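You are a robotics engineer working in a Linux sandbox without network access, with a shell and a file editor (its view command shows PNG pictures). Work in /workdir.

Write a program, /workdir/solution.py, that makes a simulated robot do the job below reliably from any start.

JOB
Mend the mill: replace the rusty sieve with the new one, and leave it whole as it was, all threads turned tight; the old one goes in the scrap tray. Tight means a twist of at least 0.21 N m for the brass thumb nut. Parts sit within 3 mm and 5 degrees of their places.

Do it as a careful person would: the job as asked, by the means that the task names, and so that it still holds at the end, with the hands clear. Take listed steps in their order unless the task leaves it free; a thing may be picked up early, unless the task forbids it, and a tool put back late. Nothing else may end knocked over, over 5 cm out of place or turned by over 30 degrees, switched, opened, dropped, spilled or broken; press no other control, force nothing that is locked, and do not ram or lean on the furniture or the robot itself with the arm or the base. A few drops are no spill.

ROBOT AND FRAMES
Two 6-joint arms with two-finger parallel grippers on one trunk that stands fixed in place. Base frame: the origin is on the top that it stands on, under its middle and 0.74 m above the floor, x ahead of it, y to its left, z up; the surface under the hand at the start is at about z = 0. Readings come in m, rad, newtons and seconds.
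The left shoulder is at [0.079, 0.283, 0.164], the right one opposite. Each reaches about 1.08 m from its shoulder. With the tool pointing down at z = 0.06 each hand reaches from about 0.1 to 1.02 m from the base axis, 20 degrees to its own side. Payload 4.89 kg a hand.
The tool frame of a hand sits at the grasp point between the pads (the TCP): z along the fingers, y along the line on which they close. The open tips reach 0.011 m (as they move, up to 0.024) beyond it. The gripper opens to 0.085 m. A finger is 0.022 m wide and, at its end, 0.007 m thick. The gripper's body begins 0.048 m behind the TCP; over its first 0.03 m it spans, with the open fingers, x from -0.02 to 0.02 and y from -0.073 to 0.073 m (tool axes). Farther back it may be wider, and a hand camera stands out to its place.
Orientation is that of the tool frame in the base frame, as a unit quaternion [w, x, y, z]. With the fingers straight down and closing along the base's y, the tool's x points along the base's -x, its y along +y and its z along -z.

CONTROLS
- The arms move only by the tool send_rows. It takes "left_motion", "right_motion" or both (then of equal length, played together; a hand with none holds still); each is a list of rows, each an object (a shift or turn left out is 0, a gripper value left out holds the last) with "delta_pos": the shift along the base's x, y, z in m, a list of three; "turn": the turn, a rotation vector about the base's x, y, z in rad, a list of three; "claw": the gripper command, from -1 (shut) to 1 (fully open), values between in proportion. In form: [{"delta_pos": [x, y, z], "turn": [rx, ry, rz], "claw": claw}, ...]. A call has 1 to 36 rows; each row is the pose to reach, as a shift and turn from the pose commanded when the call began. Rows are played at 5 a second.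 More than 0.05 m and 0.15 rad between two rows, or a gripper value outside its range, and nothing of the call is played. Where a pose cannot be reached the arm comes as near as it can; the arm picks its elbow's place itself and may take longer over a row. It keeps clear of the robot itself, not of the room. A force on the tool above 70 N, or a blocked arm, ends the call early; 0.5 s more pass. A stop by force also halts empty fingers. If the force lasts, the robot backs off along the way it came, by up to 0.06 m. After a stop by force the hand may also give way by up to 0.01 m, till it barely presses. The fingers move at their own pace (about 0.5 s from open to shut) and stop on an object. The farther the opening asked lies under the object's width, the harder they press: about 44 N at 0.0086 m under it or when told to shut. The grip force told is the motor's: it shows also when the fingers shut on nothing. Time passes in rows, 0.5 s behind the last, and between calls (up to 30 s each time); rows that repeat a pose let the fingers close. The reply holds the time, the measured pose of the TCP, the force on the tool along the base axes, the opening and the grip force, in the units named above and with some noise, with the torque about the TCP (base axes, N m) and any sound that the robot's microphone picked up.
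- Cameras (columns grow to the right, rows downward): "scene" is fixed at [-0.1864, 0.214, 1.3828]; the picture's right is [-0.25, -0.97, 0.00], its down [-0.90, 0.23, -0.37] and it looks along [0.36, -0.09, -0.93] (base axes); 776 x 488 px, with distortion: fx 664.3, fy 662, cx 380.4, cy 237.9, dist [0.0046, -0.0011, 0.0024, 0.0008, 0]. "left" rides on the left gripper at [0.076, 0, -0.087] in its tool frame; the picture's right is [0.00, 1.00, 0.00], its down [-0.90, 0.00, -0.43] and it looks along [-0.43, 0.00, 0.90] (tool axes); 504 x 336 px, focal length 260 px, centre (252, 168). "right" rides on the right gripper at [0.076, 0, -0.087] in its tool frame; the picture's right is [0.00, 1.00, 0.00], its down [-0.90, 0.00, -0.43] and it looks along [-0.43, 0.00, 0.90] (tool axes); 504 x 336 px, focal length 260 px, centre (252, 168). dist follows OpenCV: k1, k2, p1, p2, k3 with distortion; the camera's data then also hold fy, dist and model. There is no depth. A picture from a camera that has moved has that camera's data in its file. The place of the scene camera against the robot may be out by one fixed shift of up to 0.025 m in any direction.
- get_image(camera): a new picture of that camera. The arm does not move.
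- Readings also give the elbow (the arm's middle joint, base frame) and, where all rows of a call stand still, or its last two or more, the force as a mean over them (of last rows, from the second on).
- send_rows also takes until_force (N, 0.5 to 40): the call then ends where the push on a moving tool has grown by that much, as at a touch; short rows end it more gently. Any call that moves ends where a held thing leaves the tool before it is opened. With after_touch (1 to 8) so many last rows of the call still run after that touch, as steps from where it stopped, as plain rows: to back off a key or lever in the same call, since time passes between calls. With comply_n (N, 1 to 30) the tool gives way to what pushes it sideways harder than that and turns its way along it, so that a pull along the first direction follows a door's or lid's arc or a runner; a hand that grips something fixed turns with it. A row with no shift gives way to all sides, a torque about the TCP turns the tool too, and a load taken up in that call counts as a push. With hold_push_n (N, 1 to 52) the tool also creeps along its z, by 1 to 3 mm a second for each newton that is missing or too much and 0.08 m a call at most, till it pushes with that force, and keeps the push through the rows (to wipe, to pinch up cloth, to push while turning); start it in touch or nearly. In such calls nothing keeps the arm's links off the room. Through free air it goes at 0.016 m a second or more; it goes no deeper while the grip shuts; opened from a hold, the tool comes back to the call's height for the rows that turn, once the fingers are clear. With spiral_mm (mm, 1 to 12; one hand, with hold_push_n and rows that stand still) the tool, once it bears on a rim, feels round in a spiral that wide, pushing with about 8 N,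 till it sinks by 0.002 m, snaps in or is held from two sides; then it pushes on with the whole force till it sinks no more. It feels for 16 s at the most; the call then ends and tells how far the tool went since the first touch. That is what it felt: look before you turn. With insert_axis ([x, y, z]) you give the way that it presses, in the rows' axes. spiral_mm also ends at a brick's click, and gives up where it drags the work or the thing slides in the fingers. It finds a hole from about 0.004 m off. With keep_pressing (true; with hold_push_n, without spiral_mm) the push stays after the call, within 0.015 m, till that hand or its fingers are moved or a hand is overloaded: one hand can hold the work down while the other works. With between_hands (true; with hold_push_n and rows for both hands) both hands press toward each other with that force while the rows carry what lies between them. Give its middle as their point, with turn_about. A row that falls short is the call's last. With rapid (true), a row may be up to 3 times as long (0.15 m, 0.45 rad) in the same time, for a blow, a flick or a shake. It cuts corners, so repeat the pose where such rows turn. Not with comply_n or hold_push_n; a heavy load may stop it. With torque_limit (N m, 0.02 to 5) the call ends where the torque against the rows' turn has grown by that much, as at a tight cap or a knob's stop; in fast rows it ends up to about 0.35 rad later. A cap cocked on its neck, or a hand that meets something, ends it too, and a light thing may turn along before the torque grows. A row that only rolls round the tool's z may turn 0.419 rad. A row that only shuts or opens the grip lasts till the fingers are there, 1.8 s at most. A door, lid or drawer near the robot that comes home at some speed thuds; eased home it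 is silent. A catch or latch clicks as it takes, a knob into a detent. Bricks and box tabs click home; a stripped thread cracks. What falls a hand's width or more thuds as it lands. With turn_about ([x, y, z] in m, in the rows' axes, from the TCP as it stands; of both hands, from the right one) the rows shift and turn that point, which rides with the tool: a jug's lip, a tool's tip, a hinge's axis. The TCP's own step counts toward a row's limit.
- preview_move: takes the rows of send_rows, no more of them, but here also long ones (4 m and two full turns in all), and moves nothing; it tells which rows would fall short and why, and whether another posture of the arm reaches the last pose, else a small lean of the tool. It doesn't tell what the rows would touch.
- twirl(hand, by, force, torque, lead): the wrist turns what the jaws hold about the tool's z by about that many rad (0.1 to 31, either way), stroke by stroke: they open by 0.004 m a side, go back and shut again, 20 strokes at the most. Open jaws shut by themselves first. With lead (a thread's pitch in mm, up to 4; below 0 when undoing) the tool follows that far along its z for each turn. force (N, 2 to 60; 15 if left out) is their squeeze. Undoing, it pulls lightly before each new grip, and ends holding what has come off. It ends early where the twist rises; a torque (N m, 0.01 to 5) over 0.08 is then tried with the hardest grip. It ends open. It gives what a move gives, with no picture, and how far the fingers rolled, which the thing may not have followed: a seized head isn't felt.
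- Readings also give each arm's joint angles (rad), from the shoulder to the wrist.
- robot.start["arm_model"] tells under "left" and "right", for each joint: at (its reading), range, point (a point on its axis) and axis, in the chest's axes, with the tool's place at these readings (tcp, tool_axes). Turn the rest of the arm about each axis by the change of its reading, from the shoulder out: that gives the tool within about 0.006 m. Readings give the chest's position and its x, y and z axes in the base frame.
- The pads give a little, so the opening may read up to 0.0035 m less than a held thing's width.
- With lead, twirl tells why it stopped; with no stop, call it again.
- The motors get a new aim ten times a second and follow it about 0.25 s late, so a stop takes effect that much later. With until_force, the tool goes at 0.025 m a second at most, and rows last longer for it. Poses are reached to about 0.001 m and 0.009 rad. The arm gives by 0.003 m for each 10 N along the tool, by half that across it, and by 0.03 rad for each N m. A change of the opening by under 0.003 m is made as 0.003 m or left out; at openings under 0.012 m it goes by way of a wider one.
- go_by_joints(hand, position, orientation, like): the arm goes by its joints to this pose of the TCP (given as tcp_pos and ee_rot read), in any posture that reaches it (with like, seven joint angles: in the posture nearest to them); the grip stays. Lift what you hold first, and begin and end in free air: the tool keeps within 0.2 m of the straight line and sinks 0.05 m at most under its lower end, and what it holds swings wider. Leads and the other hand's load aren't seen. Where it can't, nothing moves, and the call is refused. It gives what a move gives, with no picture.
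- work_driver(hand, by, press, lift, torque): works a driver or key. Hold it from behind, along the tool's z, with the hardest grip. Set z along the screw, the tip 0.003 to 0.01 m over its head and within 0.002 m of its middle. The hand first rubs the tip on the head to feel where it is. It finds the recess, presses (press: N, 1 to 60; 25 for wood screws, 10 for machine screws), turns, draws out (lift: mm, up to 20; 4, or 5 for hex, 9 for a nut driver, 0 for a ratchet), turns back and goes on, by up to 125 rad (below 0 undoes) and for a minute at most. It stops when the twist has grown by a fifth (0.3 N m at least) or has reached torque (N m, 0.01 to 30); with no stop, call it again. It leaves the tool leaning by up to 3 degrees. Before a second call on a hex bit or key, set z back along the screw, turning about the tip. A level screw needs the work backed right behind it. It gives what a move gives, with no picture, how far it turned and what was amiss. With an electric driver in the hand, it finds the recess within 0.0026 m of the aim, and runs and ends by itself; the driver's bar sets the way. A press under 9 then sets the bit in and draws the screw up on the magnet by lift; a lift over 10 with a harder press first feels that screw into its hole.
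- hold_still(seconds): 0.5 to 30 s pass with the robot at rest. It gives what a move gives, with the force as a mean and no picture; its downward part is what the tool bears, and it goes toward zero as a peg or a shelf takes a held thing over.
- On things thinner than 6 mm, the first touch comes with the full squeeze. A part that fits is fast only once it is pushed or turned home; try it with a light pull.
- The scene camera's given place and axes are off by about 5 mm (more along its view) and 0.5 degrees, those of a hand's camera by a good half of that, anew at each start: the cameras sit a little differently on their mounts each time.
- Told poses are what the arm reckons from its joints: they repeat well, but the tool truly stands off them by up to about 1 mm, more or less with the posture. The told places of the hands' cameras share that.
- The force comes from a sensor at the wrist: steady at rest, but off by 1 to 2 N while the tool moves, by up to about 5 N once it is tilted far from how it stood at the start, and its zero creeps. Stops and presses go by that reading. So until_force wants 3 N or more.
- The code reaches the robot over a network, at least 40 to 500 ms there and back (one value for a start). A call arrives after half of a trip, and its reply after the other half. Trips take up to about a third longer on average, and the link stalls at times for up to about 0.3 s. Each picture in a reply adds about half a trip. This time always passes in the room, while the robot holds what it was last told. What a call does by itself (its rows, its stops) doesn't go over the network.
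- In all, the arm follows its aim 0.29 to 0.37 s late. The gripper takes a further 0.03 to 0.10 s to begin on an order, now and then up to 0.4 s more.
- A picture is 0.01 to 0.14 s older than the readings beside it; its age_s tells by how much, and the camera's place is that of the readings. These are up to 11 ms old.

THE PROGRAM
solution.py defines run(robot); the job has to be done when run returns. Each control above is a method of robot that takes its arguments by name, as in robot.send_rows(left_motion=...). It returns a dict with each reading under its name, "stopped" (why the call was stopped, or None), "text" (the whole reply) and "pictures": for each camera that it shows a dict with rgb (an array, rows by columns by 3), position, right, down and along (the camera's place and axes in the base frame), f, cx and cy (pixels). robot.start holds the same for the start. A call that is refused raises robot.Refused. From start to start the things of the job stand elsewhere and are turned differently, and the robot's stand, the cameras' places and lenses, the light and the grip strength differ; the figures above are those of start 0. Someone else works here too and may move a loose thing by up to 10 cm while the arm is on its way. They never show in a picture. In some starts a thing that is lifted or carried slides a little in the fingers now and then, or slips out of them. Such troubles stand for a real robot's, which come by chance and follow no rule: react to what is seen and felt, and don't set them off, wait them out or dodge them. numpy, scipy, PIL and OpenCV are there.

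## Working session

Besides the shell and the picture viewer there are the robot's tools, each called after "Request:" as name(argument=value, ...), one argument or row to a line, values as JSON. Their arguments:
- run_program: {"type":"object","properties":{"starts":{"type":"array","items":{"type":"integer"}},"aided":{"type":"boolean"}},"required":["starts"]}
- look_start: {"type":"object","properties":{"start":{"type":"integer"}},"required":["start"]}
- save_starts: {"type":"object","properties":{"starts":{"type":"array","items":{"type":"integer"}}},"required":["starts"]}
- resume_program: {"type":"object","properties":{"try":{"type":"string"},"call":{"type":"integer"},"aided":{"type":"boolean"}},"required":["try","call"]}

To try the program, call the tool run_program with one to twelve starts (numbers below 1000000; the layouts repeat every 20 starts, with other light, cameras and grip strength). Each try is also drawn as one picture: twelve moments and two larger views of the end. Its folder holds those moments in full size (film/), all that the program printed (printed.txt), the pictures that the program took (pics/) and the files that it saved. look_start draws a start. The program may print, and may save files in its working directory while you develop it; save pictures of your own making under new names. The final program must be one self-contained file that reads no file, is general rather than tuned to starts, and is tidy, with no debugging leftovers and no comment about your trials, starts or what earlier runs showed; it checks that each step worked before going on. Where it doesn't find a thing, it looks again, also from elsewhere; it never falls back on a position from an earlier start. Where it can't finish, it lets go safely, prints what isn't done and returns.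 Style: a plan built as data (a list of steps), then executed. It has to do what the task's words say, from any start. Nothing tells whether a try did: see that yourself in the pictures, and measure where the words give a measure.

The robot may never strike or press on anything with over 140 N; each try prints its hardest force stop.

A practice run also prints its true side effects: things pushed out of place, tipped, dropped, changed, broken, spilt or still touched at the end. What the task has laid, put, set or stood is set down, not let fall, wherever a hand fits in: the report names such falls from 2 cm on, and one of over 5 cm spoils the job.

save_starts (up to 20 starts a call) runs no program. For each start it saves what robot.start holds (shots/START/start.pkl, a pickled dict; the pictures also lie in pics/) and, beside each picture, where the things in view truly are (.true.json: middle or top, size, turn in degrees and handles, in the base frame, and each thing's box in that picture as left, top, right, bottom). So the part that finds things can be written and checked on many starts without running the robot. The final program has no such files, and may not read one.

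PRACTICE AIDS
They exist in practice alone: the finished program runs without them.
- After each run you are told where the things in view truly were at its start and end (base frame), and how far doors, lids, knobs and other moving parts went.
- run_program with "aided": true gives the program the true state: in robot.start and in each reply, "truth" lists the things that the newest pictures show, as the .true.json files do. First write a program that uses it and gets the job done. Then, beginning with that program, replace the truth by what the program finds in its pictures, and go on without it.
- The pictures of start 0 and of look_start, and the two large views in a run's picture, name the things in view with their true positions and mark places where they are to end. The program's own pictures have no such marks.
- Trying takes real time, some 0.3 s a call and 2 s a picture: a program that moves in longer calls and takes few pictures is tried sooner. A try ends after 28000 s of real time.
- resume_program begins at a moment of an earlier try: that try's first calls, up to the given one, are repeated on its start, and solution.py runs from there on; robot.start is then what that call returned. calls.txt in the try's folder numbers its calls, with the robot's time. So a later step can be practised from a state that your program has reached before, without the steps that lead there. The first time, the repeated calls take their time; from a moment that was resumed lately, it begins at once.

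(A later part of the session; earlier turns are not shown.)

```bash
cd /workdir && wc -l src/*.py dev/*.py && cat src/10_geometry.py src/20_parts.py
```

```text
  123 src/10_geometry.py
  182 src/20_parts.py
  219 src/30_vision.py
  167 src/40_arm.py
   99 src/50_room.py
  522 src/60_job.py
  139 dev/a1.py
   10 dev/build.py
   19 dev/e1.py
   13 dev/e10.py
   26 dev/e2.py
   14 dev/e20.py
   17 dev/e21.py
   19 dev/e22.py
   44 dev/e3.py
    9 dev/e4.py
   35 dev/e5.py
   23 dev/e6.py
   34 dev/e7.py
   13 dev/e8.py
   19 dev/e9.py
   30 dev/geo.py
   49 dev/hook.py
   85 dev/lib0.py
   20 dev/mont.py
   51 dev/off.py
 1981 total
"""Mend the vegetable mill: swap its rusty sieve for the new one and build it up again.

The parts are found by matching their outlines in the pictures of the hand cameras. Grips and
paths are chosen against a point model of the work place, so a part that was moved or has slipped
out of the fingers is looked for, set upright where need be, and taken again. PLAN, at the end,
lists the steps. Lengths are in metres; yaw, lean, tilt and bearings are in degrees.
"""
from contextlib import suppress
from dataclasses import dataclass, field
from functools import cached_property, lru_cache
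from itertools import islice, product

import cv2
import numpy as np
from scipy.ndimage import map_coordinates
from scipy.optimize import least_squares
from scipy.spatial import cKDTree
from scipy.spatial.transform import Rotation

# ---------------------------------------------------------------- geometry

X, Y, UP = np.eye(3)
DOWNWARD = np.diag([-1.0, 1.0, -1.0])


def unit(v):
    return v / np.maximum(np.linalg.norm(v, axis=-1, keepdims=True), 1e-12)


def rotation(vector):
    return Rotation.from_rotvec(vector).as_matrix()


def rotation_vector(matrix):
    return Rotation.from_matrix(matrix).as_rotvec()


def turn(axis, degrees):
    return rotation(np.multiply.outer(np.radians(degrees), axis))


def bearing(v):
    return np.degrees(np.arctan2(v[1], v[0]))


def wrap(degrees):
    return (degrees + 180) % 360 - 180


def level_distance(a, b):
    return np.linalg.norm((a - b)[..., :2], axis=-1)


def polar(radius, degrees, z=0.0):
    a = np.radians(degrees)
    return np.stack(np.broadcast_arrays(radius * np.cos(a), radius * np.sin(a), z), -1)


def lattice(half, step):
    """Points of a regular grid about the origin, with the given half extent along each axis."""
    ticks = [np.arange(-round(h / step), round(h / step) + 1) * step for h in half]
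    return np.stack(np.meshgrid(*ticks, indexing='ij'), -1).reshape(-1, len(half))


class Pose:
    """A rigid placement, or a stack of them: pose @ pose chains two, pose(points) carries points along."""

    def __init__(self, p=(0, 0, 0), r=np.eye(3)):
        self.p = np.array(p, float)
        self.r = np.array(np.broadcast_to(r, self.p.shape + (3,)), float)

    @staticmethod
    def stack(poses):
        return Pose([pose.p for pose in poses], [pose.r for pose in poses])

    def __getitem__(self, index):
        return Pose(self.p[index], self.r[index])

    def __call__(self, points):
        return np.asarray(points) @ self.r.swapaxes(-1, -2) + (self.p if self.p.ndim == 1 else self.p[:, None])

    def __matmul__(self, other):
        return Pose(self.p + self.r @ other.p, self.r @ other.r)

    def __add__(self, shift):
        return Pose(self.p + shift, self.r)

    @property
    def inverse(self):
        return Pose(-np.einsum('...i,...ij->...j', self.p, self.r), self.r.swapaxes(-1, -2))

    @property
    def z(self):
        return self.p[..., 2]

    @property
    def yaw(self):
        return bearing(self.r[:, 0])

    @property
    def tilt(self):
        return np.degrees(np.arccos(np.clip(self.r[2, 2], -1, 1)))

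    def at_height(self, z):
        return Pose([*self.p[:2], z], self.r)

    def backed(self, distance):
        return self + self.r[:, 2] * -distance

    def nudged(self, change, pivot=np.zeros(3)):
        """Shifted by change[:3] and turned by change[3:], in the outer axes, about its own point pivot."""
        r = rotation(change[..., 3:]) @ self.r
        return Pose(self.p + change[..., :3] + np.einsum('...ij,...j->...i', self.r - r, pivot), r)


def upright(p, yaw=0.0):
    return Pose(p, turn(UP, yaw))


def pointing_down(yaw=0.0, lean=0.0):
    """Tool axes with the fingers down. The hand leans toward the bearing yaw, away from its camera."""
    return turn(UP, yaw) @ turn(Y, lean) @ DOWNWARD

# ---------------------------------------------------------------- the things of the job

BOARD_Z, TRAY_FLOOR_Z = 0.012, 0.016
RIM_RADIUS, RIM_Z = 0.100, 0.117
BOWL_WALL = [0.044, 0.060, RIM_Z], [0.058, 0.058, 0.098]    # heights, radii
POST_TOP = 0.158
HANDLE_Z = 0.107
THREAD_LENGTH, PITCH = 0.008, 0.00125
SIDES = unit(lattice((1, 1, 1), 0.25)[np.abs(lattice((1, 1, 1), 0.25)).max(1) == 1])


def ring(radius, z):
    """Points and tangents of a level circle."""
    degrees = np.linspace(0, 360, int(np.clip(radius * 2500, 16, 120)), endpoint=False)
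    return polar(radius, degrees, z), polar(1, degrees + 90)


def stroke(corners, step=0.003):
    """Points and tangents of a polyline."""
    points, tangents = [], []
    for a, b in zip(np.array(corners[:-1]), np.array(corners[1:])):
        count = max(1, round(np.linalg.norm(b - a) / step))
        points.append(a + np.outer((np.arange(count) + 0.5) / count, b - a))
        tangents.append(np.tile(unit(b - a), (count, 1)))
    return np.vstack(points), np.vstack(tangents)


def square(half, z, corner=0.0):
    """Points and tangents of a level square, without the ends of its sides."""
    points, tangents = stroke([(half, corner - half, z), (half, half - corner, z)], 0.005)
    quarters = Pose(np.zeros((4, 3)), turn(UP, np.arange(4) * 90))
    return quarters(points).reshape(-1, 3), quarters(tangents).reshape(-1, 3)


def lathe(*profile, step=0.006):
    """Points on the round surface that has this profile of (radius, z) corners."""
    corners = [(radius, 0, z) for radius, z in profile]
    return np.vstack([polar(radius, np.linspace(0, 360, 4 + int(2 * np.pi * radius / step), endpoint=False), z)
                      for radius, _, z in [*corners, *stroke(corners, step)[0]]])


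@dataclass(eq=False)
class Grip:
    """A way to hold a part: the tool's pose in the part's frame, and what the jaws then span."""
    tool: Pose
    thickness: float
    cost: float

    @property
    def opening(self):
        return self.thickness + 0.018

    @property
    def squeeze(self):
        return max(self.thickness - 0.009, 0.0)


def grips_across(height, thickness, yaws, leans, touches):
    """Grips across a round section. Leans, and touches (x and z of the section on the pads), come best first."""
    return [Grip(Pose((0, 0, height), pointing_down(yaw, lean)) @ Pose((-x, 0, -z)), thickness,
                 0.3 * (lean != leans[0]) + 0.1 * (lean < 0) + 0.2 * rank)
            for yaw, lean, (rank, (x, z)) in product(yaws, leans, enumerate(touches))]


@dataclass(eq=False)
class Shape:
    """A thing in its own frame: z up its axis, the origin under its middle."""
    name: str
    colour: str
    patch: np.ndarray                             # points that show the colour
    body: np.ndarray                              # points on its surface
    edges: list                                   # (points, tangents) of its sharp edges
    rounds: list = field(default_factory=list)    # cylinders on the axis: (radius, bottom, top)
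    balls: list = field(default_factory=list)     # (centre, radius)
    grips: list = field(default_factory=list)
    seat: float = 0.0                             # its height in the mill
    rest_tilts: tuple = (0,)                      # tilts at which it may be put down, best first
    yaw_shows: bool = False

    @cached_property
    def middle(self):
        return (self.body.min(0) + self.body.max(0)) / 2

    @cached_property
    def sketches(self):
        """Its outline from each of SIDES, thinned to one length."""
        outlines = [np.array(self.outline(self.middle + 0.2 * side)) for side in SIDES]
        return np.array([lines[:, np.linspace(0, lines.shape[1] - 1, 90).astype(int)] for lines in outlines])

    def outline(self, eye):
        """Points and tangents of the edges and silhouettes that can be seen from eye."""
        pieces = list(self.edges)
        for radius, bottom, top in self.rounds:
            if (top - bottom) * np.hypot(*eye[:2]) > 0.003 * np.linalg.norm(eye):
                spread = np.degrees(np.arccos(min(1.0, radius / np.hypot(*eye[:2]))))
                for side in (bearing(eye) - spread, bearing(eye) + spread):
                    pieces.append(stroke([polar(radius, side, bottom), polar(radius, side, top)]))
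        for centre, radius in self.balls:
            sight = unit(eye - centre)
            across = unit(np.cross(sight, X if abs(sight[0]) < 0.9 else Y))
            axes = np.array([across, np.cross(sight, across), sight])
            points, tangents = ring(radius, 0.0)
            pieces.append((centre + points @ axes, tangents @ axes))
        points, tangents = (np.vstack(column) for column in zip(*pieces))
        seen = ~self.hides(points, eye)
        return points[seen], tangents[seen]

    def hides(self, points, eye, slack=0.0004):
        ray = eye - points
        hidden = np.zeros(len(points), bool)
        rise = np.where(np.abs(ray[:, 2]) < 1e-9, 1e-9, ray[:, 2])
        nearest = -np.sum(points[:, :2] * ray[:, :2], 1) / np.maximum(np.sum(ray[:, :2] ** 2, 1), 1e-12)
        for radius, bottom, top in self.rounds:
            ends = np.sort([(bottom + slack - points[:, 2]) / rise, (top - slack - points[:, 2]) / rise], 0)
            first, last = np.maximum(ends[0], 0), np.minimum(ends[1], 1)
            passing = points + ray * np.minimum(np.maximum(nearest, first), last)[:, None]
            hidden |= (first < last) & (np.hypot(passing[:, 0], passing[:, 1]) < radius - slack)
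        for centre, radius in self.balls:
            along = np.maximum(np.sum((centre - points) * unit(ray), 1), 0)
            hidden |= np.linalg.norm(points + unit(ray) * along[:, None] - centre, axis=1) < radius - slack
        return hidden


ALL_ROUND = np.arange(0, 360, 30)


def sieve_shape(name, colour):
    return Shape(name, colour,
                 patch=np.vstack([polar(radius, ALL_ROUND, 0.002) for radius in (0.025, 0.042)]),
                 body=lathe((0.054, 0.0), (0.054, 0.004), (0.050, 0.002), (0.010, 0.002), (0.010, 0.024)),
                 edges=[ring(0.0544, 0.0025), ring(0.0508, 0.003), ring(0.0102, 0.024), ring(0.010, 0.002),
                        ring(0.0038, 0.024), ring(0.0038, 0.0), ring(0.053, 0.0)],
                 rounds=[(0.0544, 0.0, 0.0025), (0.0102, 0.002, 0.024)],
                 grips=grips_across(0.0167, 0.020, ALL_ROUND, (30, 0, 15, 45, 60, -15, -30, -45, -60),
                                    [(0, 0.0154), (0, 0.019)]),
                 seat=0.048)


OLD_SIEVE = sieve_shape('rusty sieve', 'rust')
NEW_SIEVE = sieve_shape('new sieve', 'white')

NUT = Shape('thumb nut', 'brass',
            patch=polar(0.010, ALL_ROUND, 0.012),
            body=lathe((0.008, 0.0), (0.008, 0.007), (0.0158, 0.007), (0.0158, 0.017), (0.005, 0.017)),
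            edges=[ring(0.0151, 0.017), ring(0.0159, 0.0075), ring(0.004, 0.017), ring(0.004, 0.0),
                   ring(0.008, 0.0), ring(0.008, 0.0075)],
            rounds=[(0.0151, 0.015, 0.017), (0.0159, 0.0075, 0.0158), (0.008, 0.0, 0.0075)],
            grips=grips_across(0.012, 0.032, ALL_ROUND, (0, *range(-165, 181, 15)),
                               [(0, 0.016), (0, 0.020), (0.007, 0.020), (-0.007, 0.020)]),
            seat=0.138, rest_tilts=(0, 47, 90))

BLADE_DEGREES = np.linspace(-102, 170, 55)
BLADE = polar(0.0493, BLADE_DEGREES, np.interp(BLADE_DEGREES, [75, 110, 140, 170], [0.001, 0.004, 0.0115, 0.023]))
LEVER = [stroke([(0.010, y, 0.078), (0.062, y, 0.078)]) for y in (-0.007, 0.007)]
KNOB = np.array([0.07, 0.0, 0.110])
CRANK = Shape('crank', 'red',
              patch=KNOB - np.outer(np.linspace(-0.004, 0.022, 6), UP),
              body=np.vstack([lathe((0.0125, 0.0), (0.0125, 0.019), (0.010, 0.019), (0.010, 0.0845)),
                              lathe((0.008, 0.076), (0.0115, 0.112), (0.005, 0.120)) + KNOB * X,
                              *(BLADE * [share, share, 1] for share in (0.5, 0.75, 1)),
                              *(points for points, _ in LEVER)]),
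              edges=[ring(0.0102, 0.0845), ring(0.004, 0.0845), *LEVER,
                     stroke([BLADE[0] * [0.3, 0.3, 1], *BLADE, BLADE[-1] * [0.3, 0.3, 1]], 0.004)],
              rounds=[(0.0125, 0.0, 0.019), (0.0102, 0.019, 0.0845)],
              balls=[(KNOB, 0.0115)],
              grips=(grips_across(0.0686, 0.020, (0, 180), (0,), [(0, 0.0154)])
                     + grips_across(0.050, 0.020, ALL_ROUND, (0, 30, 45, 60, -30, -45, -60), [(0, 0.012)])),
              seat=0.054, yaw_shows=True)

# The mill's x points along its handle. Its body takes in the cone that its legs span.
MILL = Shape('mill', 'white',
             patch=polar(0.085, ALL_ROUND, 0.096),
             body=np.vstack([lathe((0.100, BOARD_Z), (0.060, 0.060), (RIM_RADIUS, RIM_Z)),
                             lathe((0.058, 0.044), (0.004, 0.044), (0.004, POST_TOP)),
                             Pose(HANDLE_Z * UP, turn(Y, 90))(lathe((0.0125, 0.105), (0.0125, 0.205)))]),
             edges=[ring(RIM_RADIUS, RIM_Z), ring(RIM_RADIUS - 0.0036, RIM_Z), ring(0.0033, POST_TOP)])

TRAY = Shape('scrap tray', 'blue',
             patch=lattice((0.06, 0.06, 0), 0.03),
             body=np.vstack([square(0.080, z)[0] for z in (0.0, 0.007, 0.014)]),
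             edges=[square(0.080, 0.012, 0.015)], yaw_shows=True)
```

```bash
cd /workdir && cat src/30_vision.py
```

```text
# ---------------------------------------------------------------- seeing


def ramp(value, low, high):
    return np.clip((value - low) / (high - low), 0, 1)


# How much a pixel has a colour, from the logarithms of red over green and of green over blue.
COLOURS = {
    'brass': lambda rg, gb: ramp(gb - 0.6 * rg, 0.32, 0.46),
    'rust': lambda rg, gb: ramp(rg - 0.4 * gb, 0.16, 0.26) * ramp(rg - gb, 0.55, 0.40),
    'red': lambda rg, gb: ramp(rg - gb, 0.35, 0.60),
    'white': lambda rg, gb: ramp(np.hypot(rg, gb), 0.26, 0.14),
    'blue': lambda rg, gb: ramp(gb, -0.10, -0.25),
}


def finger_boxes(width):
    """The fingers and their links as boxes (low corner, high corner) in the tool frame."""
    inner = width / 2
    tip = np.interp(width, [0.02, 0.04, 0.06, 0.085], [0.0235, 0.022, 0.0185, 0.0105])
    elbow = np.interp(width, [0.02, 0.04, 0.085], [0.066, 0.069, 0.074])
    boxes = np.array([((-0.011, inner, tip - 0.012), (0.011, inner + 0.008, tip)),
                      ((-0.011, inner, tip - 0.038), (0.011, inner + 0.013, tip - 0.006)),
                      ((-0.014, inner, tip - 0.052), (0.014, inner + 0.029, tip - 0.036)),
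                      ((-0.018, inner / 2, tip - 0.072), (0.018, (inner + 0.031 + elbow) / 2, tip - 0.052)),
                      ((-0.018, inner / 2, tip - 0.104), (0.018, elbow, tip - 0.072))])
    return np.vstack([boxes, np.sort(boxes * [1, -1, 1], axis=1)])


def corners_of(box):
    return np.array(list(product(*box.T)))


def told_camera(picture):
    return Pose(picture['position'], np.column_stack([picture[axis] for axis in ('right', 'down', 'along')]))


class View:
    """A picture of a hand camera, with its edges and its colours. mount corrects the camera's told place."""

    def __init__(self, picture, tool, width, mount, mill=None):
        self.told = told_camera(picture)
        self.camera = self.told @ Pose().nudged(mount)
        self.focal, self.centre = picture['f'], np.array([picture['cx'], picture['cy']]) - 0.5
        self.mill = mill
        tone = np.log(cv2.GaussianBlur(picture['rgb'].astype(np.float32), (0, 0), 0.7) + 20)
        red, green, blue = np.moveaxis(tone, -1, 0)
        self.colour = {name: rule(red - green, green - blue) for name, rule in COLOURS.items()}
        bands = np.dstack([(red + green + blue) / 3, red - green, green - blue])
        dx, dy = (cv2.Scharr(bands, -1, *order, scale=1 / 32) for order in ((1, 0), (0, 1)))
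        xx, xy, yy = self.tensor = (dx * dx).sum(2), (dx * dy).sum(2), (dy * dy).sum(2)
        self.grain = np.dstack([xx - yy, 2 * xy]) / (xx + yy + 0.025 ** 2)[..., None]
        self.clear = np.pad(np.ones(np.subtract(red.shape, 6), np.uint8), 3)
        for box in finger_boxes(width):
            self.mask(tool(corners_of(box)))

    def mask(self, points):
        """Leave out what the body with these points hides."""
        if self.camera.inverse(points)[:, 2].min() > 0.005:
            hull = cv2.convexHull(self.project(points).astype(np.int32))
            cv2.fillConvexPoly(self.clear, hull, 0)
            cv2.polylines(self.clear, [hull], True, 0, 5)

    def project(self, points):
        local = self.camera.inverse(points)
        return self.centre + self.focal * local[..., :2] / np.maximum(local[..., 2:], 0.005)

    def read(self, image, pixels):
        height, width = self.clear.shape
        columns, rows = np.moveaxis(np.rint(pixels).astype(int), -1, 0)
        return image[np.clip(rows, 0, height - 1), np.clip(columns, 0, width - 1)]

    def sees(self, points):
        """Whether points are in the picture, neither masked nor hidden by the wall of the bowl."""
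        seen = self.read(self.clear, self.project(points)) > 0
        if self.mill is None or self.camera.z < RIM_Z + 0.02:
            return seen
        height = points[..., 2]
        share = (RIM_Z - height) / np.maximum(self.camera.z - height, 1e-6)
        through_mouth = level_distance(points + (self.camera.p - points) * share[..., None], self.mill.p) < RIM_RADIUS
        inside = level_distance(points, self.mill.p) < np.interp(height, *BOWL_WALL, left=0)
        return seen & ((height > RIM_Z - 0.002) | (through_mouth == inside))

    def tint(self, colour, points):
        """How much of the colour the points show, and whether they are seen."""
        seen = self.sees(points)
        return self.read(self.colour[colour], self.project(points)) * seen, seen

    def normals(self, points, tangents):
        along = unit(self.project(points + 1e-4 * tangents) - self.project(points))
        return np.stack([-along[..., 1], along[..., 0]], -1)

    def outline(self, shape, pose):
        points, tangents = shape.outline(pose.inverse(self.camera.p))
        return pose(points), tangents @ pose.r.T

    def evidence(self, shape, poses, blur):
        """For each of the poses: edge agreement, share of the outline in sight, and the same two for its colour."""
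        eyes = np.einsum('ni,nij->nj', self.camera.p - poses.p, poses.r) - shape.middle
        points, tangents = shape.sketches[(eyes @ SIDES.T).argmax(1)].swapaxes(0, 1)
        points, tangents = poses(points), tangents @ poses.r.swapaxes(1, 2)
        nx, ny = np.moveaxis(self.normals(points, tangents), -1, 0)
        seen = self.sees(points)
        grain = self.read(cv2.GaussianBlur(self.grain, (0, 0), blur), self.project(points))
        edges = (grain[..., 0] * (nx * nx - ny * ny) + grain[..., 1] * 2 * nx * ny) * seen
        return [values.mean(1) for values in (edges, seen, *self.tint(shape.colour, poses(shape.patch)))]

    def nearest_edges(self, pixels, normals, reach):
        """Along each normal: the distance to the best edge within reach, and how sure that edge is."""
        steps = np.arange(-reach - 0.5, reach + 0.6, 0.5)
        probes = pixels[:, None] + steps[:, None] * normals[:, None]
        xx, xy, yy = (map_coordinates(part, [probes[..., 1], probes[..., 0]], order=1) for part in self.tensor)
        nx, ny = normals[:, :1], normals[:, 1:]
        across = np.maximum(xx * nx * nx + 2 * xy * nx * ny + yy * ny * ny, 0)
        slope, aligned = np.sqrt(across), ramp(across / (xx + yy + 0.012 ** 2), 0.5, 0.9)
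        before, here, after = slope[:, :-2], slope[:, 1:-1], slope[:, 2:]
        merit = np.sqrt(here) * aligned[:, 1:-1] * ((here > before) & (here >= after))
        merit = merit * np.exp(-0.5 * (steps[1:-1] / reach) ** 2)
        pick = np.arange(len(pixels)), merit.argmax(1)
        bend = np.maximum(2 * here[pick] - before[pick] - after[pick], 1e-6)
        distance = steps[1:-1][pick[1]] + 0.25 * np.clip((after[pick] - before[pick]) / bend, -1, 1)
        return distance, aligned[:, 1:-1][pick] * (merit[pick] > 0)


def snap(scene, doubt, reaches=(4, 3, 2, 2)):
    """Fit numbers, each with its doubt, so that outlines fall on edges. scene(numbers) yields (view, shape, pose)."""
    doubt = np.array(doubt, float)
    scaled = np.zeros(len(doubt))
    for reach in reaches:
        matches = []
        for view, shape, pose in scene(scaled * doubt):
            points, tangents = view.outline(shape, pose)
            pixels, normals = view.project(points), view.normals(points, tangents)
            distance, sure = view.nearest_edges(pixels, normals, reach)
            matches.append((pose.inverse(points), pixels + distance[:, None] * normals, normals,
                            np.sqrt(sure) * view.sees(points)))

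        def misfit(numbers):
            gaps = np.concatenate([weight * np.sum((view.project(pose(own)) - goal) * normals, 1)
                                   for (view, _, pose), (own, goal, normals, weight)
                                   in zip(scene(numbers * doubt), matches)])
            soft = reach / 3
            return np.r_[np.sign(gaps) * soft * np.sqrt(np.log1p((gaps / soft) ** 2)), 1.5 * numbers]

        scaled = least_squares(misfit, scaled, method='lm', max_nfev=12 * (len(doubt) + 1)).x
    return scaled * doubt


def merits(shape, views, poses, blur=0.3):
    """How well the pictures bear out the shape at each of the poses, by its edges and by its colour."""
    edges, seen, tint, shown = np.hstack([sum(np.array(view.evidence(shape, poses[first:first + 2000], blur))
                                              for view in views) for first in range(0, len(poses.p), 2000)])
    least = 0.5 * len(views)
    return edges / np.maximum(seen, least) + 0.25 / max(blur, 1) * tint / np.maximum(shown, least)


@dataclass
class Match:
    pose: Pose
    merit: float


def refine(shape, views, poses, doubt):
    """The best fit from poses that are nearly right. doubt holds that in the three shifts and three turns."""
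    free = np.flatnonzero(doubt)
    fits = []
    for pose in poses:
        def moved(numbers):
            return pose.nudged(np.eye(6)[:, free] @ numbers, shape.middle * UP)

        fits.append(moved(snap(lambda numbers: [(view, shape, moved(numbers)) for view in views],
                               np.array(doubt)[free])))
    merit = merits(shape, views, Pose.stack(fits))
    return Match(fits[merit.argmax()], merit.max())


def search(shape, views, pose, half, yaws=(0,), height_doubt=0.0):
    """The best match of the shape when it is shifted within half of the pose and turned about the vertical."""
    distance = min(np.linalg.norm(view.camera.p - pose.p) for view in views)
    shifts = lattice(half, max(0.0015, 2.5 * distance / views[0].focal))
    poses = Pose(np.tile(pose.p + shifts, (len(yaws), 1)), np.repeat(turn(UP, yaws) @ pose.r, len(shifts), 0))
    best = np.argsort(-merits(shape, views, poses, blur=1.0))[:3]
    return refine(shape, views, poses[best], [0.003, 0.003, height_doubt, 0, 0, 0.05 * shape.yaw_shows])


def coloured_cells(shape, views, centre, half, step):
    """Cells about centre, and how much of the shape's colour the pictures agree on for each."""
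    cells = centre + lattice(half, step)
    tint, seen = sum(np.array(view.tint(shape.colour, cells), float) for view in views)
    return cells, tint / np.maximum(seen, min(2, len(views)))


def hunt(shape, views, centre, half, chance):
    """The best match of the shape in any attitude: random poses on its colour, the best of which are improved."""
    cells, votes = coloured_cells(shape, views, centre, half, 0.004)
    odds = votes ** 6 + 1e-9
    count = 24000
    turns = Rotation.random(count, chance).as_matrix()
    turns[::4] = turn(UP, chance.uniform(0, 360, count // 4))
    anchors = np.einsum('nij,nj->ni', turns, chance.choice(shape.patch, count))
    poses = Pose(chance.choice(cells, count, p=odds / odds.sum()) - anchors, turns)
    size = np.ptp(shape.body, axis=0).max()
    for keep, blur, stride in ((240, 3.0, 0.006), (160, 3.0, 0.005), (80, 2.0, 0.004), (40, 2.0, 0.003),
                               (20, 1.0, 0.002), (10, 1.0, 0.001)):
        poses = poses[np.argsort(-plausibility(shape, views, poses, blur))[:keep]]
        brood = poses[np.repeat(np.arange(keep), 30)]
        change = chance.normal(size=(keep * 30, 6)) * stride * np.repeat([0.5, 2 / size], 3)
        change[::30] = 0
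        brood = brood.nudged(change, chance.choice(shape.body, keep * 30))
        poses = brood[np.arange(keep) * 30 + plausibility(shape, views, brood, blur).reshape(keep, 30).argmax(1)]
    return refine(shape, views, poses, [0.003] * 3 + [0.1, 0.1, 0.1])


def plausibility(shape, views, poses, blur):
    """The merits of the poses, less for those that reach into the table."""
    lowest = (poses.r[:, 2] @ shape.body[::5].T).min(1) + poses.z
    return merits(shape, views, poses, blur) - 10 * np.maximum(-lowest, 0)
```

```bash
cd /workdir && cat src/40_arm.py src/50_room.py
```

```text
# ---------------------------------------------------------------- the arms

SAFE_Z = 0.215      # with the TCP this high, the hand is clear of all things of the job
STANDOFF = 0.04     # the last stretch to a grip runs along the fingers

# The palm, the body of the gripper, its plug, its camera and the wrist, as boxes in the tool frame.
HAND_BOXES = np.array([((-0.020, -0.038, -0.078), (0.020, 0.038, -0.048)),
                       ((-0.030, -0.038, -0.100), (0.030, 0.038, -0.078)),
                       ((-0.038, -0.038, -0.200), (0.038, 0.038, -0.100)),
                       ((-0.055, -0.018, -0.122), (-0.030, 0.018, -0.085)),
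                       ((0.030, -0.015, -0.135), (0.098, 0.015, -0.084)),
                       ((-0.060, -0.060, -0.320), (0.060, 0.060, -0.200))])


def hand_gap(tools, width, cloud, floor=-np.inf):
    """The least distance that the hand, at any of the tool poses, keeps from the cloud and the floor."""
    boxes = np.vstack([finger_boxes(width), HAND_BOXES])
    local = tools.inverse(cloud).reshape(-1, 3)
    local = local[np.abs(local[:, :2]).max(1) < 0.13]
    gaps = [np.linalg.norm(np.maximum(np.maximum(low - local, local - high), 0), axis=1).min(initial=0.03)
            for low, high in boxes]
    return min(*gaps, tools(np.vstack([corners_of(box) for box in boxes]))[..., 2].min() - floor)


class Trouble(Exception):
    """Something did not go as it should. The step may be tried again."""


class Dropped(Trouble):
    """The part has left the fingers."""


@dataclass
class Load:
    shape: Shape
    grip: Grip
    pose: Pose      # in the tool frame


class Arm:
    """One arm: its last readings, the pose that it was told to take, and its moves."""

    def __init__(self, robot, side):
        self.robot, self.side, self.sign = robot, side, 1 if side == 'left' else -1
        self.read(robot.start)
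        self.aim = self.pose
        self.eye = self.pose.inverse @ told_camera(robot.start['pictures'][side])
        self.mount = np.zeros(6)
        self.load = None
        self.middle_yaw = -30 * self.sign
        self.home = Pose((0.42, 0.42 * self.sign, 0.36), DOWNWARD)

    def read(self, reply):
        w, *vector = reply[f'{self.side}_ee_rot']
        self.pose = Pose(reply[f'{self.side}_tcp_pos'], Rotation.from_quat([*vector, w]).as_matrix())
        self.width = reply[f'{self.side}_width']
        self.force = np.array(reply[f'{self.side}_contact_force'])
        self.wrist = -self.sign * reply[f'{self.side}_joint angles'][6]

    def yaw_of(self, pose):
        """The hand's turn about the vertical, counted the way round that the wrist can go."""
        r = pose.r @ DOWNWARD
        return self.middle_yaw + wrap(bearing((r[0, 0] + r[1, 1], r[1, 0] - r[0, 1])) - self.middle_yaw)

    def strain(self, pose):
        """How awkward a tool pose is for this arm."""
        lean, twist = 180 - pose.tilt, abs(self.yaw_of(pose) - self.middle_yaw)
        if lean > 70 or twist > 150:
            return np.inf
        return (max(lean - 30, 0) / 30) ** 2 + 0.3 * (twist / 150) ** 2 - 2 * self.sign * pose.p[1]

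    def route(self, start, goal, step, sweep=8):
        """Poses that lead from start to goal, at most step and sweep degrees apart."""
        yaws = np.array([self.yaw_of(start), self.yaw_of(goal)])
        leans = rotation_vector(turn(UP, -yaws) @ np.array([start.r, goal.r]) @ DOWNWARD)
        angle = np.ptp(yaws) + np.degrees(np.linalg.norm(leans[1] - leans[0]))
        count = int(np.ceil(max(np.linalg.norm(goal.p - start.p) / step, angle / sweep, 1)))
        shares = np.linspace([1, 0], [0, 1], count + 1)[1:]
        return list(Pose(shares @ [start.p, goal.p], turn(UP, shares @ yaws) @ rotation(shares @ leans) @ DOWNWARD))

    def rows(self, poses):
        rows, last = [], np.zeros(3)
        for pose in poses:
            short = rotation_vector(pose.r @ self.aim.r.T)
            last = min(short, short - 2 * np.pi * unit(short), key=lambda vector: np.linalg.norm(vector - last))
            rows.append({'delta_pos': (pose.p - self.aim.p).tolist(), 'turn': last.tolist()})
        return rows

    def reaches(self, waypoints):
        legs = zip([self.aim, *waypoints], waypoints)
        rows = self.rows([pose for start, goal in legs for pose in self.route(start, goal, 0.3, 45)])
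        try:
            return 'every row is in reach' in self.robot.preview_move(**{f'{self.side}_motion': rows})['text']
        except self.robot.Refused:
            return False

    def send(self, poses, width=None, **options):
        """Play the poses as one call. Tells whether the last one was reached."""
        claw = {} if width is None else {'claw': float(np.clip(2 * width / 0.085 - 1, -1, 1))}
        reply = self.robot.send_rows(**{f'{self.side}_motion': [row | claw for row in self.rows(poses)]}, **options)
        self.read(reply)
        miss = self.pose.inverse @ poses[-1]
        arrived = not (reply['stopped'] or 'hold_push_n' in options or np.linalg.norm(miss.p) > 0.008
                       or np.linalg.norm(rotation_vector(miss.r)) > 0.1)
        self.aim = poses[-1] if arrived else self.pose
        if self.load and ('left the tool' in (reply['stopped'] or '') or not self.grips(self.load.grip)):
            raise Dropped(f'the {self.load.shape.name} slipped out of the fingers')
        return arrived

    def grips(self, grip):
        return grip.thickness - 0.0055 < self.width < grip.thickness + 0.005

    def move(self, goal, step=0.04, width=None, **options):
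        """Go straight to the goal. Tells whether it was reached."""
        poses = self.route(self.aim, goal, step) + [goal]
        return all(self.send(poses[first:first + 36], width, **options) for first in range(0, len(poses), 36))

    def go(self, goal, step=0.04, width=None, **options):
        if not self.move(goal, step, width, **options):
            raise Trouble(f'the {self.side} hand was held up on its way')

    def rise(self):
        if self.aim.z < SAFE_Z - 0.002:
            self.move(self.aim.at_height(SAFE_Z), 0.03)

    def travel(self, goal, width=None):
        """Up to the safe height, across, and warily down to the goal."""
        self.rise()
        self.go(goal.at_height(max(goal.z, SAFE_Z)), width=width)
        if goal.z < SAFE_Z:
            self.go(goal, 0.01, until_force=6)

    @property
    def parked(self):
        return np.linalg.norm(self.aim.p - self.home.p) < 0.02

    def park(self):
        if not self.parked:
            self.travel(self.home)

    def trim(self, goal):
        """Make a short free move and take out what the arm misses it by."""
        self.go(goal, 0.01)
        if level_distance(self.pose.p, goal.p) > 0.0003:
            self.aim = Pose(self.pose.p, goal.r)
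            self.go(goal, 0.01)

    def jaws(self, width):
        self.send([self.aim], width)

    def roll(self, angle, pace=0.4, advance=0.0, **options):
        """Turn about the fingers' axis by angle (rad, clockwise from above) while advancing along it."""
        shares = np.linspace(0, 1, 2 + int(abs(angle) / pace))[1:]
        return self.send([self.aim @ Pose(advance * share * UP, rotation(angle * share * UP)) for share in shares],
                         **options)

    def twirl(self, **options):
        reply = self.robot.twirl(hand=self.side, **options)
        self.read(reply)
        self.aim = self.pose
        return reply['text']

    def looking_at(self, point, distance, yaw, lean):
        """The tool pose that shows the point in the middle of the camera's picture."""
        axes = pointing_down(self.middle_yaw - self.sign * yaw, lean)
        return Pose(point - axes @ self.eye(distance * UP), axes)

# ---------------------------------------------------------------- the work place

# Keep-out face beyond the mill, where the leaflet stands, and the patch of board kept for loose parts.
BEYOND = lattice((0, 0.36, 0.135), 0.015) @ np.array([X, Y, UP + 0.37 * X]) + (0.30, 0, 0.135)
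SPOTS = lattice((0.06, 0.26, 0), 0.02) + (0.10, 0, BOARD_Z)


class Room:
    """Where the things are believed to be, and the grips and ways that have room among them."""

    def __init__(self):
        self.places = {}
        self.origin = None

    @property
    def mill(self):
        return self.places[MILL]

    def cloud(self, without=None):
        bodies = [pose(shape.body) for shape, pose in self.places.items() if shape is not without]
        return np.vstack([self.origin + BEYOND, *bodies])

    def on_post(self, pose):
        return level_distance(pose.p, self.mill.p) < 0.005 and pose.tilt < 8 and pose.z > 0.04

    def in_bowl(self, shape, pose):
        middle = pose(shape.middle)
        return level_distance(middle, self.mill.p) < RIM_RADIUS and middle[2] > 0.045

    def floor(self, point):
        """The height of the board, or of the tray's floor, under the point."""
        in_tray = TRAY in self.places and np.abs(self.places[TRAY].inverse(point)[:2]).max() < 0.075
        return TRAY_FLOOR_Z if in_tray else BOARD_Z

    def stood(self, shape, pose):
        """The pose made exactly upright on what bears it, or None if the part isn't standing so."""
        if self.on_post(pose):
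            heights = [np.clip(pose.z, shape.seat, shape.seat + THREAD_LENGTH * (shape is NUT))]
        else:
            heights = [self.floor(pose.p), 0.0]
        for z in heights:
            if pose.tilt < 10 and abs(pose.z - z) < 0.005:
                return upright(pose.at_height(z).p, pose.yaw)
        return None

    def free_spots(self, shape, count=3):
        """Spots on the board for the part: roomy, near, and rather not on the side of the mill's handle."""
        spots = self.origin + SPOTS
        room = cKDTree(self.cloud(shape)[:, :2]).query(spots[:, :2])[0] - np.hypot(*shape.body.T[:2]).max()
        merit = (np.minimum(room, 0.05) - 0.05 * level_distance(spots, self.places[shape].p)
                 - 0.03 * (SPOTS[:, 1] * self.mill.r[1, 0] > -0.01))
        chosen = []
        for spot in spots[np.argsort(-merit)]:
            if len(chosen) < count and all(level_distance(spot, other) > 0.05 for other in chosen):
                chosen.append(spot)
        return chosen

    def grip_room(self, shape, grip, pose):
        """The gap that the hand keeps from other things on its way to this grip; 0 if the grip itself can't be had."""
        tool = pose @ grip.tool
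        standoff = tool.backed(STANDOFF)
        tools = Pose.stack([tool, tool.backed(STANDOFF / 2),
                            *(standoff + rise * UP for rise in np.arange(0, max(SAFE_Z - standoff.z, 0.01), 0.03))])
        body = pose(shape.body)
        floor = self.floor(tool.p) if body[:, 2].min() > BOARD_Z / 2 else 0.0
        if (hand_gap(tools[:1], grip.thickness + 0.002, body, floor + 0.0005) < 0.0005
                or hand_gap(tools, grip.opening, body, floor + 0.0005) < 0.0005):
            return 0.0
        others = self.cloud(shape)
        return min(hand_gap(tools[:1], grip.thickness, others), hand_gap(tools, grip.opening, others))

    def way(self, arm, load, start, rest):
        """Tool poses that take the load from the tool pose start to above its rest: (way out, pose above), or None."""
        shape, end = load.shape, rest @ load.pose.inverse
        body, others = load.pose(shape.body), self.cloud(load.shape)
        tree = cKDTree(others)

        def lifted(tool, level):
            return tool + max(level - tool(body)[:, 2].min(), 0.001) * UP

        def crowding(*corners):
            tools = Pose.stack([pose for a, b in zip(corners, corners[1:]) for pose in arm.route(a, b, 0.006)])
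            points = tools(body[::2])
            gaps = np.r_[tree.query(points, distance_upper_bound=0.007)[0].ravel(),
                         points[..., 2].min() - BOARD_Z + 0.007, hand_gap(tools[::3], load.grip.thickness, others)]
            return np.maximum(0.006 - gaps, 0).sum()

        over_post = self.in_bowl(shape, start @ load.pose) or self.on_post(rest)
        for level in np.array([0.05, 0.09, 0.13, POST_TOP + 0.008, 0.19, 0.22])[3 * over_post:]:
            exits = [[lifted(start, level)]]
            if not self.on_post(start @ load.pose) and crowding(start, *exits[0]) > 0:
                for rise, shift, degrees in product((0.006, 0.03), (0.02, 0.05), range(0, 360, 45)):
                    aside = start + polar(shift, degrees, rise)
                    exits.append([start + rise * UP, aside, lifted(aside, level)])
            out = min(exits, key=lambda poses: crowding(start, *poses) + 0.002 * len(poses))
            if crowding(out[-1], lifted(end, level)) == 0:
                return out, lifted(end, level)
        return None
```

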